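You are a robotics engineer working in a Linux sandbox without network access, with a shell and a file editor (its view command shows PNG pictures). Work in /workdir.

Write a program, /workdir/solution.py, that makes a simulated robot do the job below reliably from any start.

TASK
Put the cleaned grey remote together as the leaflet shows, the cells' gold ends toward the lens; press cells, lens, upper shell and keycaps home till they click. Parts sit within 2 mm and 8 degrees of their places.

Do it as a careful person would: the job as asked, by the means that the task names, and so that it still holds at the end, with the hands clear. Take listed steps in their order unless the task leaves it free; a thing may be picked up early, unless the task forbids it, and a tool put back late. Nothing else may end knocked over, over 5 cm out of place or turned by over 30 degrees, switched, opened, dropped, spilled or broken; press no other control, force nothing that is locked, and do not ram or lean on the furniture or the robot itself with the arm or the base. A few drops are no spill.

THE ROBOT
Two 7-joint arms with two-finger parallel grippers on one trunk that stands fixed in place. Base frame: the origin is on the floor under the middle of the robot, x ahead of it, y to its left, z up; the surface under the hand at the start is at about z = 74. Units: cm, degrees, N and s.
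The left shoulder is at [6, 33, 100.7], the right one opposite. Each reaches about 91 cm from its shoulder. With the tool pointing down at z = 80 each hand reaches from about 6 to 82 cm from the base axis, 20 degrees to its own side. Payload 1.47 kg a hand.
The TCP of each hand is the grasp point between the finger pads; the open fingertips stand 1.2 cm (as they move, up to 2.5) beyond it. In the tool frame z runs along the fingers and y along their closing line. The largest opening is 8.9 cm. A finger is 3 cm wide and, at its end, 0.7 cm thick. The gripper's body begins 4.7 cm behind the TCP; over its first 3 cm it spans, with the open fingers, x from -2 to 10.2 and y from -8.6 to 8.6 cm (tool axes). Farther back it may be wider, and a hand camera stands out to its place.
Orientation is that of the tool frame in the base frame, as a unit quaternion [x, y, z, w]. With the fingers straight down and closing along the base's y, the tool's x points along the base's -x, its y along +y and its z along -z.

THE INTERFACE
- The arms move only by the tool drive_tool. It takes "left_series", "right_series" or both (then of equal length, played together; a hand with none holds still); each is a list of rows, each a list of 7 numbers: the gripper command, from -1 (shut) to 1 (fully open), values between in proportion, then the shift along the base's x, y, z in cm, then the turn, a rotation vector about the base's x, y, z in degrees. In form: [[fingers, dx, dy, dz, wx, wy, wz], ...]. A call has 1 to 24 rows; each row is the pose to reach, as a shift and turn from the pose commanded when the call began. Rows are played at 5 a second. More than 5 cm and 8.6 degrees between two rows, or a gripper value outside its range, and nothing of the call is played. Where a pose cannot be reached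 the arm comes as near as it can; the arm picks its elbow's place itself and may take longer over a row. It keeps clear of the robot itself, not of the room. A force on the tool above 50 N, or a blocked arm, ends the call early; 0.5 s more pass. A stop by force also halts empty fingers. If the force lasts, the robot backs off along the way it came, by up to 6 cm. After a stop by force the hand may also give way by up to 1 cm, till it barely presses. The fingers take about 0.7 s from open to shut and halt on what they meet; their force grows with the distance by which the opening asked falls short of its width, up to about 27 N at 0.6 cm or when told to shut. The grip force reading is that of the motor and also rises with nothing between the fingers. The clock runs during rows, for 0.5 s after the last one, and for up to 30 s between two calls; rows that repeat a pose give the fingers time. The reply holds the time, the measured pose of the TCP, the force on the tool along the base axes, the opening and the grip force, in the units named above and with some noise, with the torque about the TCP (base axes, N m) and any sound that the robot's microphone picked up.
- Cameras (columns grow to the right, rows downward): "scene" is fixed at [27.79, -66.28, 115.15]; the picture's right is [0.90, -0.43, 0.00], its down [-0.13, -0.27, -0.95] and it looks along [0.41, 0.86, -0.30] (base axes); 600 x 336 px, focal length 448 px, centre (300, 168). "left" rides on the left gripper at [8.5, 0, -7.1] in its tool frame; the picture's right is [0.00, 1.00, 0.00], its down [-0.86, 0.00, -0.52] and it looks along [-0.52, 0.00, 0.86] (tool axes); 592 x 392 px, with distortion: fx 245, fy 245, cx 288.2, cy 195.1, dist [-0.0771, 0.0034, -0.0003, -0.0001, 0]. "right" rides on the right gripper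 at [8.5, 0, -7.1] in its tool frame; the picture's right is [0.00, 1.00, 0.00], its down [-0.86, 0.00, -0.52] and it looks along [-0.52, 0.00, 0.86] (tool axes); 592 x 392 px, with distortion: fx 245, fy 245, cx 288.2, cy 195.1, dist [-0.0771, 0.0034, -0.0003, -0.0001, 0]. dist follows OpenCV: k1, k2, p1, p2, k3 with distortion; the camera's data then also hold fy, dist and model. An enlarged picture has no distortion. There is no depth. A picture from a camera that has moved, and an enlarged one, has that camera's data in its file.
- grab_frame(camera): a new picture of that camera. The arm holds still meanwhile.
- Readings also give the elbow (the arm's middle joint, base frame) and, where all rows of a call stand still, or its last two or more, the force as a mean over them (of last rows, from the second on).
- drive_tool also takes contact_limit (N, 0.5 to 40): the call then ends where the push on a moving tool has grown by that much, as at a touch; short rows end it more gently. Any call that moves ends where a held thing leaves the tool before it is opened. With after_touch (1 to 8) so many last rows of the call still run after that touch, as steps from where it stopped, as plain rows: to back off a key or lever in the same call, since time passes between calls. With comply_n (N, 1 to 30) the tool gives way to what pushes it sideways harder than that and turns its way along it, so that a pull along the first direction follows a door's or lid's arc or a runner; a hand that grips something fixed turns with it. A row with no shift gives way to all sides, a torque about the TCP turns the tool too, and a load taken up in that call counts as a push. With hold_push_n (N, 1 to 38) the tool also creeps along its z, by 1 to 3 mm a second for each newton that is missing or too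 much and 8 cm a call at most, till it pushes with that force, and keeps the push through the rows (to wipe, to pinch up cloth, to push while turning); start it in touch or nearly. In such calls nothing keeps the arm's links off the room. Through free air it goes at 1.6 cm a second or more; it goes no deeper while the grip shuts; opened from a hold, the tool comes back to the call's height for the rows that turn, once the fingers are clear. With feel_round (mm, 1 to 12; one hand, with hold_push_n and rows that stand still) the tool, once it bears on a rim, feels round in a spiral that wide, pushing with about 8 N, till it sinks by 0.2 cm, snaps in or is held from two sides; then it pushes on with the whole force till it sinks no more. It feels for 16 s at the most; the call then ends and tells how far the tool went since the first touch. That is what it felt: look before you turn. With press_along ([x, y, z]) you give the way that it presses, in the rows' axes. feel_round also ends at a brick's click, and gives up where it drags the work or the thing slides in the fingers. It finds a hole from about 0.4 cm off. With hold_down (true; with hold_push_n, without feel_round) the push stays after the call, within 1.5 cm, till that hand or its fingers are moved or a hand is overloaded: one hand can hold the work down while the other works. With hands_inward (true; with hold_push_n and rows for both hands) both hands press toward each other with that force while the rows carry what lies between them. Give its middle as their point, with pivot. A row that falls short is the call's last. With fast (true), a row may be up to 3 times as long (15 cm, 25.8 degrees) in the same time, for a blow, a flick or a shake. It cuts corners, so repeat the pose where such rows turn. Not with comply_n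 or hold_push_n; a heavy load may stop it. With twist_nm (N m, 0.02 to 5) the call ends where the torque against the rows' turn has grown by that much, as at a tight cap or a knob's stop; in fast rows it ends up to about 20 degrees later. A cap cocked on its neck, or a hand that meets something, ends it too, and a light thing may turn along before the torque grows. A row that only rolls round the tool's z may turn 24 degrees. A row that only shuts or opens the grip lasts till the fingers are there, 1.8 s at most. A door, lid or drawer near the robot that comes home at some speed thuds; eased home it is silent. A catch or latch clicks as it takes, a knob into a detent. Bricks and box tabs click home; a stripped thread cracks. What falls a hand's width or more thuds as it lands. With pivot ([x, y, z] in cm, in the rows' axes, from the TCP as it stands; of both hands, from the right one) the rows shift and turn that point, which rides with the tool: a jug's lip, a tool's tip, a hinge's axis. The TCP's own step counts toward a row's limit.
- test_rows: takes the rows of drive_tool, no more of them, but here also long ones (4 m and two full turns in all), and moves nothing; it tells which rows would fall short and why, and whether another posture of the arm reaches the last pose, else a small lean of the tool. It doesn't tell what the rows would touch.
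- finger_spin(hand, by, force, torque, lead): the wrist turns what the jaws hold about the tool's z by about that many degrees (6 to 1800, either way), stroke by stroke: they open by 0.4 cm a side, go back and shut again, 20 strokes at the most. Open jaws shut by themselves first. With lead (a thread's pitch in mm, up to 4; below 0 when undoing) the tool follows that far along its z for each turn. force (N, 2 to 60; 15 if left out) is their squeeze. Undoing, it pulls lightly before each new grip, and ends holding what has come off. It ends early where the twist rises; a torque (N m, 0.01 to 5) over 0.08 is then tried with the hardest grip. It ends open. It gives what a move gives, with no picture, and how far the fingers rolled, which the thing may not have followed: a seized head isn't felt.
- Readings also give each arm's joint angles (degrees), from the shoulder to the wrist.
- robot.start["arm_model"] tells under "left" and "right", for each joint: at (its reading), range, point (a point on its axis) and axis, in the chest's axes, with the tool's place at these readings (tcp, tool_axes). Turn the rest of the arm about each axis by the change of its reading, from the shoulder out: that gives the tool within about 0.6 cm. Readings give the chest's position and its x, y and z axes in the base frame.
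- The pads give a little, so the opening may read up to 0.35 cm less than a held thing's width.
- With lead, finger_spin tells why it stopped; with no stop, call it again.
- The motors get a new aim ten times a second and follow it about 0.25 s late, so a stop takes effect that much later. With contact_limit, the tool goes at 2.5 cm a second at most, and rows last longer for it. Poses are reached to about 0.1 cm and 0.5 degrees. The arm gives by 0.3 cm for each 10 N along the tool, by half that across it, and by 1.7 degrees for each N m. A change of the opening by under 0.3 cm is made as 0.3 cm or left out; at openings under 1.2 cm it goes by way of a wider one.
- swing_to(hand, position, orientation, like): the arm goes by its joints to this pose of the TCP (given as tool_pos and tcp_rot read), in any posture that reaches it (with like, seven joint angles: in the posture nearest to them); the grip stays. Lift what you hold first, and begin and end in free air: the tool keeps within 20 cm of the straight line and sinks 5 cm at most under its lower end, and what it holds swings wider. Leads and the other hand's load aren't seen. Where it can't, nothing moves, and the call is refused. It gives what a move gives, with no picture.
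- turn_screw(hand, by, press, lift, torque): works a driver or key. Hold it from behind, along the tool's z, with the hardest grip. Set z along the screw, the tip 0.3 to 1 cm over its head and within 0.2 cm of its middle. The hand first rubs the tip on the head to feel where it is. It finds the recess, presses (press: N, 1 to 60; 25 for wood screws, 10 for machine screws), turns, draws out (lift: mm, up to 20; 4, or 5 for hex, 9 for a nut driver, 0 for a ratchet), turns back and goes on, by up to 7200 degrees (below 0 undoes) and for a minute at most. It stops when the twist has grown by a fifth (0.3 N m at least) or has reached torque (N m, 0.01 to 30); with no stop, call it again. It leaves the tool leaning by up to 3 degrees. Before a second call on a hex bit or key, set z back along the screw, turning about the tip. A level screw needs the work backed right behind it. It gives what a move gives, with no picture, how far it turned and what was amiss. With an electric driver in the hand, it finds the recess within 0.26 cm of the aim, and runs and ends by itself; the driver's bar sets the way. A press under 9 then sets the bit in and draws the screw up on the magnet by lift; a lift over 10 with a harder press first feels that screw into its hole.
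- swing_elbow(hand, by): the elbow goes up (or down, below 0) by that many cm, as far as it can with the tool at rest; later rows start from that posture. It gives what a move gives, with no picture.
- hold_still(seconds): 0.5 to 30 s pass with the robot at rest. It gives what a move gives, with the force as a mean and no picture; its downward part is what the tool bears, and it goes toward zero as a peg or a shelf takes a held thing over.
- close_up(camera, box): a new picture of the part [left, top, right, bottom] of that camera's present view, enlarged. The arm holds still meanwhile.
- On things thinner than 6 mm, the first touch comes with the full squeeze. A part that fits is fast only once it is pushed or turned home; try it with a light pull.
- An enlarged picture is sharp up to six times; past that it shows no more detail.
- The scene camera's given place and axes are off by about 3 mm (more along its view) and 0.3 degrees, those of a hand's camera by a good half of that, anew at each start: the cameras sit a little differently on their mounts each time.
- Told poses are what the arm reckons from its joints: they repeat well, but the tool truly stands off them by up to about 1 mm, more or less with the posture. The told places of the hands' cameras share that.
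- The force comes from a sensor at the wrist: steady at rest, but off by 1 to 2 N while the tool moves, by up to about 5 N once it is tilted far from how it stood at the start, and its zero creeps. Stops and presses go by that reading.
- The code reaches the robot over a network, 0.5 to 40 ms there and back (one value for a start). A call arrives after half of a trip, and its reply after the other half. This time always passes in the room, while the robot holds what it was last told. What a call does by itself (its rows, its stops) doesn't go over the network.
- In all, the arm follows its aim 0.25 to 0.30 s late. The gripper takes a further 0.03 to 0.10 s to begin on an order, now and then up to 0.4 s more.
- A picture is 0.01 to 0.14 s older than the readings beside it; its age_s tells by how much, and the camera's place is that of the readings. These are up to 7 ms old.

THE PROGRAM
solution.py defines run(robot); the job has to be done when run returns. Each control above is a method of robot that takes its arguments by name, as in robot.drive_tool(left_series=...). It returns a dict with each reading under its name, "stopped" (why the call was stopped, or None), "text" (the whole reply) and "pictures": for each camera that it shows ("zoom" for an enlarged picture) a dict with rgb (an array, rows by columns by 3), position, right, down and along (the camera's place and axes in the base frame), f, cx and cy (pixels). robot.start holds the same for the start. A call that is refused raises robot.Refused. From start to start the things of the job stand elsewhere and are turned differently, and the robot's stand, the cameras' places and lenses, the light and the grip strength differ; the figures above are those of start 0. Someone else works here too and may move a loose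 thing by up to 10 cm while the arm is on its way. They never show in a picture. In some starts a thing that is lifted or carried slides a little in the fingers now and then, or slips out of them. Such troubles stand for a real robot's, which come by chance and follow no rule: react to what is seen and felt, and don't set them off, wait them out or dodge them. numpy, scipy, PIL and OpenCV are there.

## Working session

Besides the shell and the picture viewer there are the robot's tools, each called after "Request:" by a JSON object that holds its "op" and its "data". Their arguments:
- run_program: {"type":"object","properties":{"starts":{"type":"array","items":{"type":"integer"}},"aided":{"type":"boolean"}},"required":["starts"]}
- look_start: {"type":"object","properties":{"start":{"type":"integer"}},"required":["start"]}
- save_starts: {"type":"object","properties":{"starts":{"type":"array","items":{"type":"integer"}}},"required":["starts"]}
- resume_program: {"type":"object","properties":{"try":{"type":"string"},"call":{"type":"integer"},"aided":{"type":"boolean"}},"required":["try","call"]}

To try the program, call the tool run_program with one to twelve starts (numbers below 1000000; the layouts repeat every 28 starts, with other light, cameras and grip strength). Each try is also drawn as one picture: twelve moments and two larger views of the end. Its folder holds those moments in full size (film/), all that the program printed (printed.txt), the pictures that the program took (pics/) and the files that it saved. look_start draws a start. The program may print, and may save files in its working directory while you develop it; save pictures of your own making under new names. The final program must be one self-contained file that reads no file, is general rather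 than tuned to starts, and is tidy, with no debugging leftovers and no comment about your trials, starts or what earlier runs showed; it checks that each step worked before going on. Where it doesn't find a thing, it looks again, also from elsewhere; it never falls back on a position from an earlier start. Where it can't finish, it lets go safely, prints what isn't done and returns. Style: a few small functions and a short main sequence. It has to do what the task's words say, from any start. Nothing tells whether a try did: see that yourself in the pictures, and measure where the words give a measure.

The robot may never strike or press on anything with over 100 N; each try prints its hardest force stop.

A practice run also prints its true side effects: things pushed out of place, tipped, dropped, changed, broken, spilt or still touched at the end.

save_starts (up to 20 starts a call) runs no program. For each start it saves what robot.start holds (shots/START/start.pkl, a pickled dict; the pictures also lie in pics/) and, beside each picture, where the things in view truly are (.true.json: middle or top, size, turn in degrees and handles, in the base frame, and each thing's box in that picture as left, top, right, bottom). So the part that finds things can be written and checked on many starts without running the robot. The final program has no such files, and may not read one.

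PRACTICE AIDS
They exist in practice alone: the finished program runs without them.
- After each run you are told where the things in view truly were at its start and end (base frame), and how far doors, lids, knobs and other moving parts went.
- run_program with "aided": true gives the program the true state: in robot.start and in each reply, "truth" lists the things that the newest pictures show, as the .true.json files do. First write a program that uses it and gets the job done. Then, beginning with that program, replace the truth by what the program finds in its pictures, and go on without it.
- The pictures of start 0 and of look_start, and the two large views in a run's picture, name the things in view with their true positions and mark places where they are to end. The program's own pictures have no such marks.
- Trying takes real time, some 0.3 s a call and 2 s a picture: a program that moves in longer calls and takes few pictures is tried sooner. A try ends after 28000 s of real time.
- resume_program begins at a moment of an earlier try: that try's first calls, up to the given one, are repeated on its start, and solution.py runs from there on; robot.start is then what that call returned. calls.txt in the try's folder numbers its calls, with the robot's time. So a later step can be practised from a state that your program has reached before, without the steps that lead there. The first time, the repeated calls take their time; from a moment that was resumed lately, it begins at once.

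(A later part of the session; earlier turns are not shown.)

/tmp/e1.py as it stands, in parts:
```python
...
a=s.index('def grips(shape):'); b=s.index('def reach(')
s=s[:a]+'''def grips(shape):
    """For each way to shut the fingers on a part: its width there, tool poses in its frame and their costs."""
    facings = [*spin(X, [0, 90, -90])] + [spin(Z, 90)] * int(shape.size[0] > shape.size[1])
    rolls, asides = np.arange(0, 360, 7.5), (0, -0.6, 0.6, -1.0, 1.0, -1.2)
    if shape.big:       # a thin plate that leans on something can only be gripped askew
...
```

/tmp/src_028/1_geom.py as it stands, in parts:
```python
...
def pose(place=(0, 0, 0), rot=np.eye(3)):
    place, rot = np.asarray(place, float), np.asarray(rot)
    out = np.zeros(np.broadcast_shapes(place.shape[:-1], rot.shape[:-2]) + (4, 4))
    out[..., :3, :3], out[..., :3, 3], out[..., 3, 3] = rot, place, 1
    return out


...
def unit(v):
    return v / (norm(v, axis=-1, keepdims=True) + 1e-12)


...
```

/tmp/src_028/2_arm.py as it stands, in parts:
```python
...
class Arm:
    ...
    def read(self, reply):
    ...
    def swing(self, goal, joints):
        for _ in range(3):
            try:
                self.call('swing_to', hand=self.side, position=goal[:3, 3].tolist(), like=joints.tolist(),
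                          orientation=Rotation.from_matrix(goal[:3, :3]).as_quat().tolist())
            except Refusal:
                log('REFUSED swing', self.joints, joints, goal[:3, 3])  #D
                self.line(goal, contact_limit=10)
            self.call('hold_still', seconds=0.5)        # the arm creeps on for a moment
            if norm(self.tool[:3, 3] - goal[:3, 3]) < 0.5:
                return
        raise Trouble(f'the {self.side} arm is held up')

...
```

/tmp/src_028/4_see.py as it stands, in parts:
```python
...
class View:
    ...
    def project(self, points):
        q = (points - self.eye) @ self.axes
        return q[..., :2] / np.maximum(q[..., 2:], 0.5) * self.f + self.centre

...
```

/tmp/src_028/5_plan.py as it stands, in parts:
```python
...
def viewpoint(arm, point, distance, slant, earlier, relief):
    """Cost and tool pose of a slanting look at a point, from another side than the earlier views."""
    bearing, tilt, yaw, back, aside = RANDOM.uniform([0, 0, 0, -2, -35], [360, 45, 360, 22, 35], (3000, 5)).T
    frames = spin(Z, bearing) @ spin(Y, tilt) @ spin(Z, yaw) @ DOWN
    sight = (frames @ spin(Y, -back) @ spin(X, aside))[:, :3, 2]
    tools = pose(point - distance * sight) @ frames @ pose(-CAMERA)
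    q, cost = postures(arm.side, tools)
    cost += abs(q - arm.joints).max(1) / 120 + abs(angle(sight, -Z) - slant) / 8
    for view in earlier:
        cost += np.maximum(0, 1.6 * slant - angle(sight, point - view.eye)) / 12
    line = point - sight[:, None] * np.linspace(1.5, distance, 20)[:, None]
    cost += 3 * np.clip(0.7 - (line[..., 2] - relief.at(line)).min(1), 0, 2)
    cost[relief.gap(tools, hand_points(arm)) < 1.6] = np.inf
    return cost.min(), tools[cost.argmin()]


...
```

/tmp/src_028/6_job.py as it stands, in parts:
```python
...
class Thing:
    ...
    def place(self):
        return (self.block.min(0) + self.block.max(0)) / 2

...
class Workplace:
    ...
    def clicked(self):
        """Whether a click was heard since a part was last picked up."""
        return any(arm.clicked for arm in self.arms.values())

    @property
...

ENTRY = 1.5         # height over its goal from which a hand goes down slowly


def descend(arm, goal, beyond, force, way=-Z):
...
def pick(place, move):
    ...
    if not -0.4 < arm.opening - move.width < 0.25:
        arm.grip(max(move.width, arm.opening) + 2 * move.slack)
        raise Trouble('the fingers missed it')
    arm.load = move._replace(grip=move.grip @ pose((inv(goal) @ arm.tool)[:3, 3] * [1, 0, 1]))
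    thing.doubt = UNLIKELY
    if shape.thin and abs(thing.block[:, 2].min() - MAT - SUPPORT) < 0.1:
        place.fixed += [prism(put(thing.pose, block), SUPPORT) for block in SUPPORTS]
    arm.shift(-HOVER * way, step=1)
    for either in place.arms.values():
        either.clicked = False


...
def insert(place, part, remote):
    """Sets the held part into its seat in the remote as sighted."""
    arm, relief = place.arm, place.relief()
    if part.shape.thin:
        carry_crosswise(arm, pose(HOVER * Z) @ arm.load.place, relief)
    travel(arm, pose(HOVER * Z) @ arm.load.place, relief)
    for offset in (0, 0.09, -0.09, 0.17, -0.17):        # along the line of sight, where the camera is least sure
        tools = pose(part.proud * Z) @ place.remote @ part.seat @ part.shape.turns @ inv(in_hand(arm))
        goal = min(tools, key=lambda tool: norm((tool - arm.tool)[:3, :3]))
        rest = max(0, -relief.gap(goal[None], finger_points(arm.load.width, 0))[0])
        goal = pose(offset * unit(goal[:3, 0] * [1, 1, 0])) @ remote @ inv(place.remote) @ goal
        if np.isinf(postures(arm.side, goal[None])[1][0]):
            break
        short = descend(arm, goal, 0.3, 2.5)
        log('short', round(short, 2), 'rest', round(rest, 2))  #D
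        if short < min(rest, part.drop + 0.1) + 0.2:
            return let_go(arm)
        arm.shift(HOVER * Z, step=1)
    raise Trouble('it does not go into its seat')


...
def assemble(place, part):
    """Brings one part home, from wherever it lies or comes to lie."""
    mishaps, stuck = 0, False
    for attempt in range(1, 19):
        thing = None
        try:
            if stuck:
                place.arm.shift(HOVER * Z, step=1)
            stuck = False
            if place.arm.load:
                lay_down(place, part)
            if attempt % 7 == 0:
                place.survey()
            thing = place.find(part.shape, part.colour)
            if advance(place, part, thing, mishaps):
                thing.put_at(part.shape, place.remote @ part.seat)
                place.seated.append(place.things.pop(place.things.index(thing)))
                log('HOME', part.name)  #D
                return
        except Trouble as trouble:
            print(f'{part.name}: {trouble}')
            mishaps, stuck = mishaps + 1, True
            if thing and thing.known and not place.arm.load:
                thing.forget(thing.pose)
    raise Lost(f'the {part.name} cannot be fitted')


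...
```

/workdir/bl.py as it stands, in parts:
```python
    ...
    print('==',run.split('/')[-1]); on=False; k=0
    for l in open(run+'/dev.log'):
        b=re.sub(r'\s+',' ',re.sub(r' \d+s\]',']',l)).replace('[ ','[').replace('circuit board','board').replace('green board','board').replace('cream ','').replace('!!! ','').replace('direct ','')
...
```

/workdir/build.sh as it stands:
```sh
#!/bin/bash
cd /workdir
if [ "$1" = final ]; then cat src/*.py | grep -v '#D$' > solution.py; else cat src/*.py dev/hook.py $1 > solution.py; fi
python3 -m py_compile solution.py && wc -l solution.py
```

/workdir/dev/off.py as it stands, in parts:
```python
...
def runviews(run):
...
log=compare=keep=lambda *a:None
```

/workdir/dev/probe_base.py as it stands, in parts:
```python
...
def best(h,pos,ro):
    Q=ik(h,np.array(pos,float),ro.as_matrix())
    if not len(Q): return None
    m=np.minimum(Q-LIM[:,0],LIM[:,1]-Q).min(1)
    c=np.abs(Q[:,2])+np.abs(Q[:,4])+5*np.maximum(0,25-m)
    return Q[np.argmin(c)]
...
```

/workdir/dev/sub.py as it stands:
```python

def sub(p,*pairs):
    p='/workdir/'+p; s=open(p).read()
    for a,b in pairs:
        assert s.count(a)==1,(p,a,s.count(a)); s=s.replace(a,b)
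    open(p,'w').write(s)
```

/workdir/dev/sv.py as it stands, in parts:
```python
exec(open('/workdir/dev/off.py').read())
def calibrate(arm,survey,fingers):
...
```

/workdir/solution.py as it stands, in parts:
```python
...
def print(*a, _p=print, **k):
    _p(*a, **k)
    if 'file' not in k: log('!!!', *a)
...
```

View /tmp/a.png

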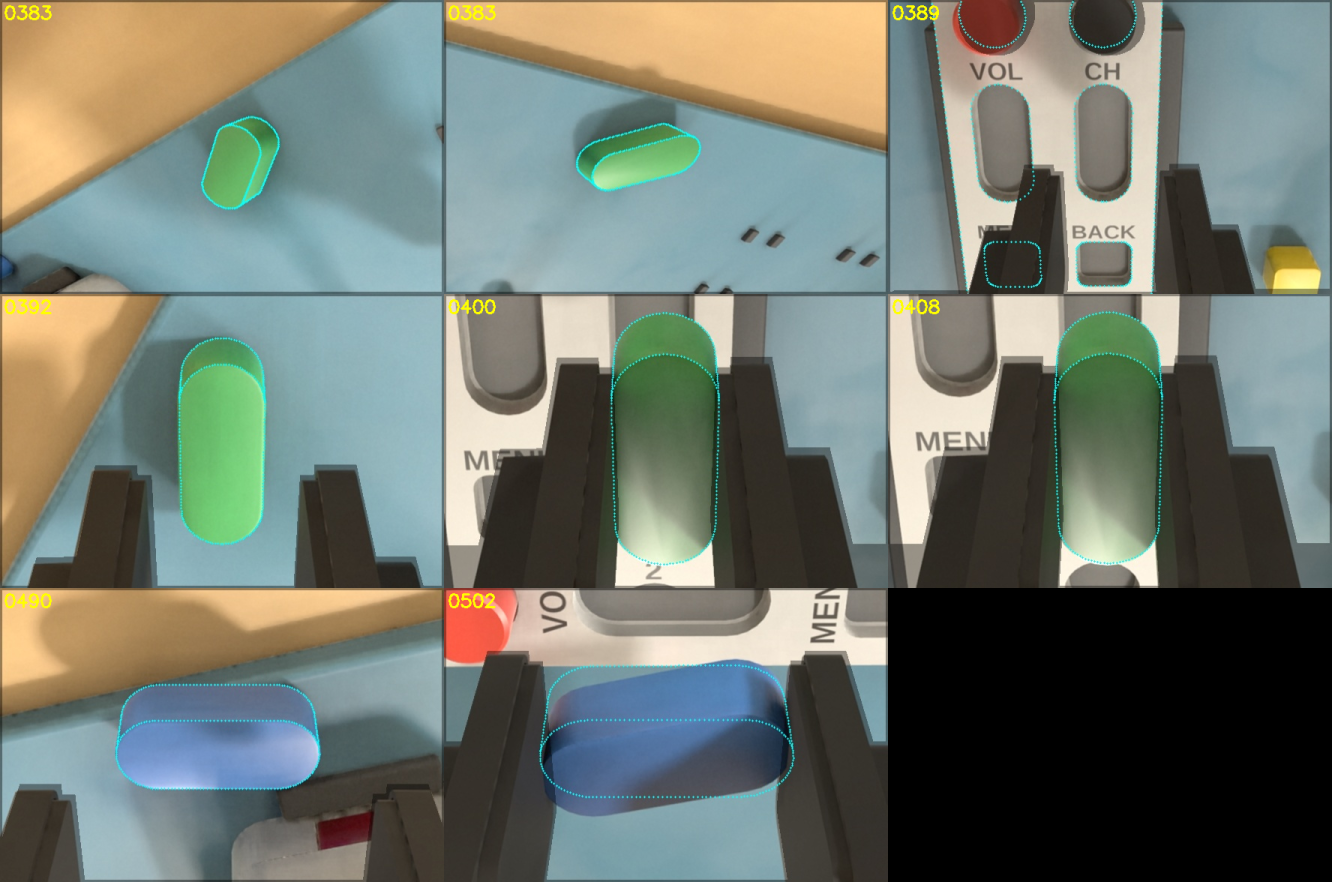

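```bash
cd /workdir && cat > /tmp/e.py <<'EOF'
exec(open('dev/sub.py').read())
sub('src/6_job.py',
('''    for offset in (0, 0.09, -0.09, 0.17, -0.17):        # along the line of sight, where the camera is least sure
''','''    for along, aside in NUDGES:
'''),
('''        goal = pose(offset * unit(goal[:3, 0] * [1, 1, 0])) @ remote @ inv(place.remote) @ goal
''','''        goal = pose(along * unit(goal[:3, 0] * [1, 1, 0]) + aside * goal[:3, 1]) @ remote @ inv(place.remote) @ goal
'''),
('''ENTRY = 1.5         # height over its goal from which a hand goes down slowly
''','''ENTRY = 1.5         # height over its goal from which a hand goes down slowly
NUDGES = (0, 0), (0.09, 0), (-0.09, 0), (0, 0.1), (0, -0.1), (0.17, 0), (-0.17, 0)      # to feel for a seat
'''))
sub('src/5_plan.py',
('''    for view in earlier:
''','''    cost += np.maximum(0, 33 - tools[:, 0, 3]) / 2      # keep away from the trunk
    for view in earlier:
'''))
sub('src/2_arm.py',
('''            except Refusal:
                log('REFUSED swing', self.joints, joints, goal[:3, 3])  #D
''','''            except Refusal:
                log('REFUSED swing', self.joints, joints, goal[:3, 3], __import__('sys').exc_info()[1])  #D
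'''))
EOF
python3 /tmp/e.py; cat > /tmp/leaf.py <<'EOF'
exec(open('/workdir/dev/off.py').read())
ims=[]
for d in sorted(glob.glob('/workdir/runs/029_*')+glob.glob('/workdir/runs/026_*')+glob.glob('/workdir/runs/028_*'))[:24]:
    L=open(d+'/dev.log').read().split('\n')
    c=[l for l in L if 'region' in l and int(l.split("'any': ")[1].split(',')[0])>400][0]
    x,y,_=map(float,c[c.index('region')+8:c.index(']',c.index('region'))].split())
    r=[l for l in L if '   at' in l][0]; x0=float(r[r.index('at [')+4:].split()[0])
    V=runviews(d.split('/')[-1]); best=None
    u,w=np.mgrid[:240,:420]/14.
    for n in V.ns[:20]:
        v=V[n]
        if v.f>700: continue
        h=17-u; P=np.dstack([x0+18.5+0.56*h*0.873,y+15-w,74.3+0.873*h])
        uv=v.project(P).astype(np.float32); ok=((uv>0)&(uv<[592,392])).all(2).mean()
        if best is None or ok>best[0]: best=ok,cv2.remap(v.rgb,uv,None,cv2.INTER_CUBIC)
    im=np.uint8(np.clip(best[1]/np.percentile(best[1],98)*240,0,255)); cv2.putText(im,d[-3:],(3,18),0,0.6,(255,0,0),2); ims.append(im)
cv2.imwrite('/tmp/a.png',np.vstack([np.hstack(ims[i:i+4]) for i in range(0,24,4)])[...,::-1])
EOF
OMP_NUM_THREADS=1 python3 /tmp/leaf.py
```

```text
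(no output)
```

View /tmp/a.png

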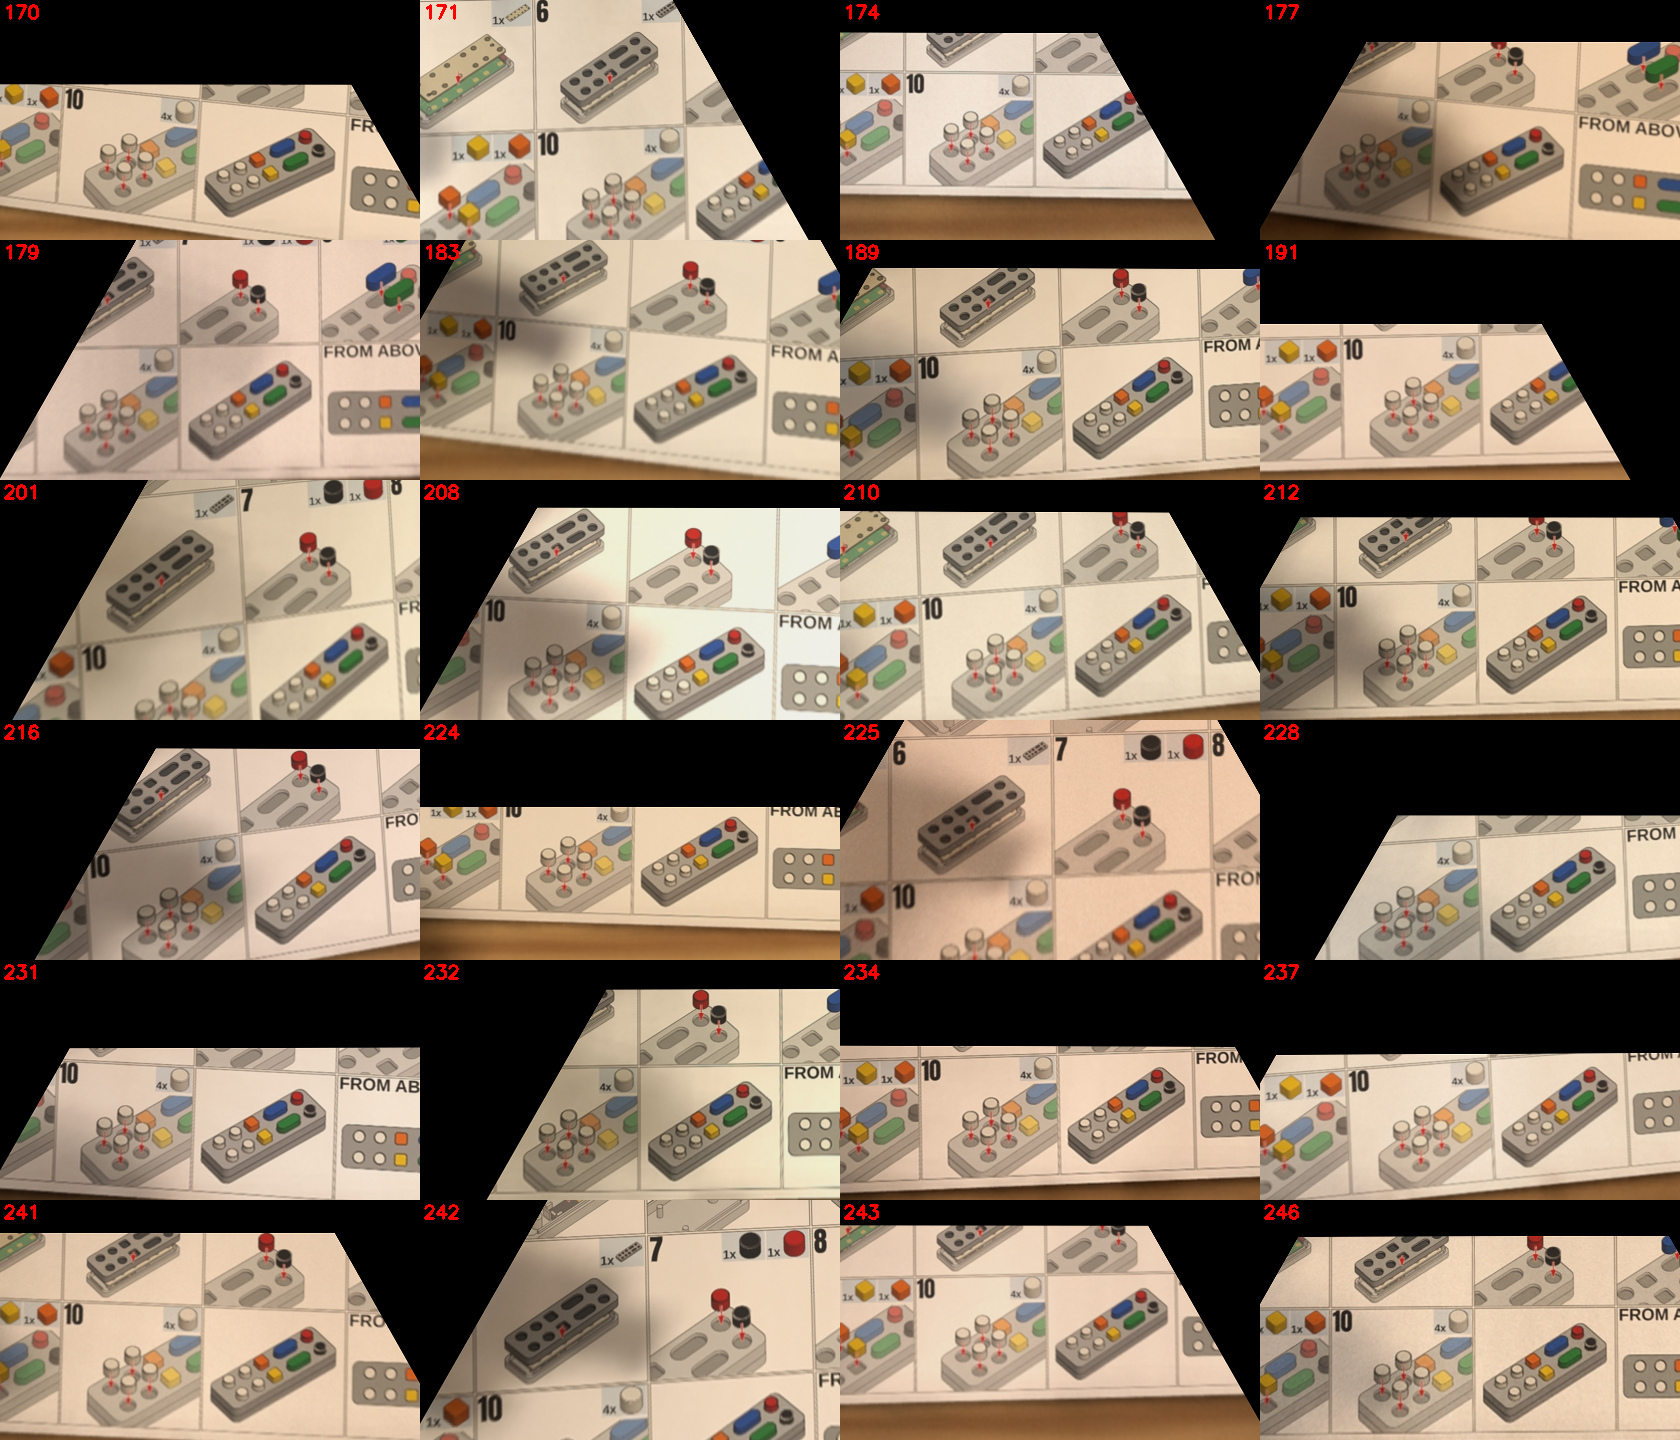

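```bash
cd /workdir && cat > /tmp/e.py <<'EOF'
exec(open('dev/sub.py').read())
sub('src/6_job.py',
('''        """Whether a click was heard since a part was last picked up."""
        return any(arm.clicked for arm in self.arms.values())
''','''        """Whether a click was heard since the last call of `listen`."""
        return any(arm.clicked for arm in self.arms.values())

    def listen(self):
        for arm in self.arms.values():
            arm.clicked = False
'''),
('''    for either in place.arms.values():
        either.clicked = False
''','''    place.listen()
'''),
('''    mishaps, stuck = 0, False
''','''    mishaps, stuck = 0, False
    place.listen()
'''))
EOF
python3 /tmp/e.py; ./build.sh final; python3 -m pyflakes solution.py 2>&1 | head; python3 - <<'EOF'
import ast,re,builtins
s=open('/workdir/solution.py').read(); t=ast.parse(s)
names=[n.id for n in ast.walk(t) if isinstance(n,ast.Name) and isinstance(n.ctx,ast.Load)]+[n.attr for n in ast.walk(t) if isinstance(n,ast.Attribute) and isinstance(n.ctx,ast.Load)]
used=set(names)
defs=set()
for n in ast.walk(t):
    if isinstance(n,(ast.FunctionDef,ast.ClassDef)): defs.add(n.name)
    if isinstance(n,ast.Name) and isinstance(n.ctx,ast.Store): defs.add(n.id)
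    if isinstance(n,ast.Attribute) and isinstance(n.ctx,ast.Store): defs.add(n.attr)
    if isinstance(n,ast.alias): defs.add((n.asname or n.name))
    if isinstance(n,ast.arg): defs.add(n.arg)
    if isinstance(n,ast.ExceptHandler) and n.name: defs.add(n.name)
print('unused',sorted(defs-used))
print('undefined',sorted({n.id for n in ast.walk(t) if isinstance(n,ast.Name) and isinstance(n.ctx,ast.Load)}-defs-set(dir(builtins))))
for f in ast.walk(t):
    if isinstance(f,ast.FunctionDef):
        st={n.id for n in ast.walk(f) if isinstance(n,ast.Name) and isinstance(n.ctx,ast.Store)}|{a.arg for a in f.args.args}
        ld={n.id for n in ast.walk(f) if isinstance(n,ast.Name) and isinstance(n.ctx,ast.Load)}
        if st-ld-{'_','self'}: print(f.name,st-ld-{'_','self'})
print('longest functions',sorted([(f.end_lineno-f.lineno+1,f.name) for f in ast.walk(t) if isinstance(f,ast.FunctionDef)])[-6:])
print('max line',max(map(len,s.split('\n'))), sum(len(l)>120 for l in s.split('\n')))
print(re.findall(r'.*(?:truth|open\(|pickle|#D|log\(|debug).*',s))
print('\n'.join(l.split('#',1)[1] for l in s.split('\n') if '#' in l and '-----' not in l))
EOF
```

```text
1420 solution.py
python3.13: No module named pyflakes
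unused ['_', 'layer', 'run']
undefined []
finger_edges {'frame'}
regions {'layer'}
longest functions [(25, 'assemble'), (25, 'examine_small'), (25, 'pick'), (26, 'plan'), (30, 'laying'), (33, 'postures')]
max line 139 24
['                thing.doubt = abs(np.log(area[part.colour] / np.prod(shape.size[:2])))', '                thing.doubt = abs(np.log(area / 3)) + off_mat(self.mat, thing.place) / 5 + UNLIKELY * (below > 0.2)']
 heights of the table and of the work mat on it
 height of the blocks under the circuit board and the key mat
 fingers down, camera on the far side
 in the tool frame, as is BODY
 until it is gauged
 the move whose part is in the fingers
 the arm creeps on for a moment
 The lower shell in its jig. Its frame has the origin on the work mat and x toward the lens.
 The leaflet's steps. `seat` is in the lower shell's frame. A part that clicks stands `proud` of it
 until it is pressed, and where the fingers have no room it may be let go from `drop` higher.
 Bounds on a pixel's share of red, its share of green, green less blue, and its brightness (the mat's: 1).
 pixels to the cm
 spreads for `fit`
 not sunk into it
 height of a hand over its goal before it goes down
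 cost above which a part is rather laid down and gripped anew
 keep away from the trunk
 no room for that in the lower shell
 doubt from which a thing is taken to be there only after a look at it
 where each big part was first found
 the leaflet leans back
 height over its goal from which a hand goes down slowly
 to feel for a seat
 the arm gives outward
 caught, or slid off
```

```bash
cd /workdir && ./build.sh final && wc -l solution.py && python3 -c "import ast;ast.parse(open('solution.py').read());print('ok')" && grep -n "truth\|#D" solution.py | head
```

```text
1420 solution.py
1420 solution.py
ok
```

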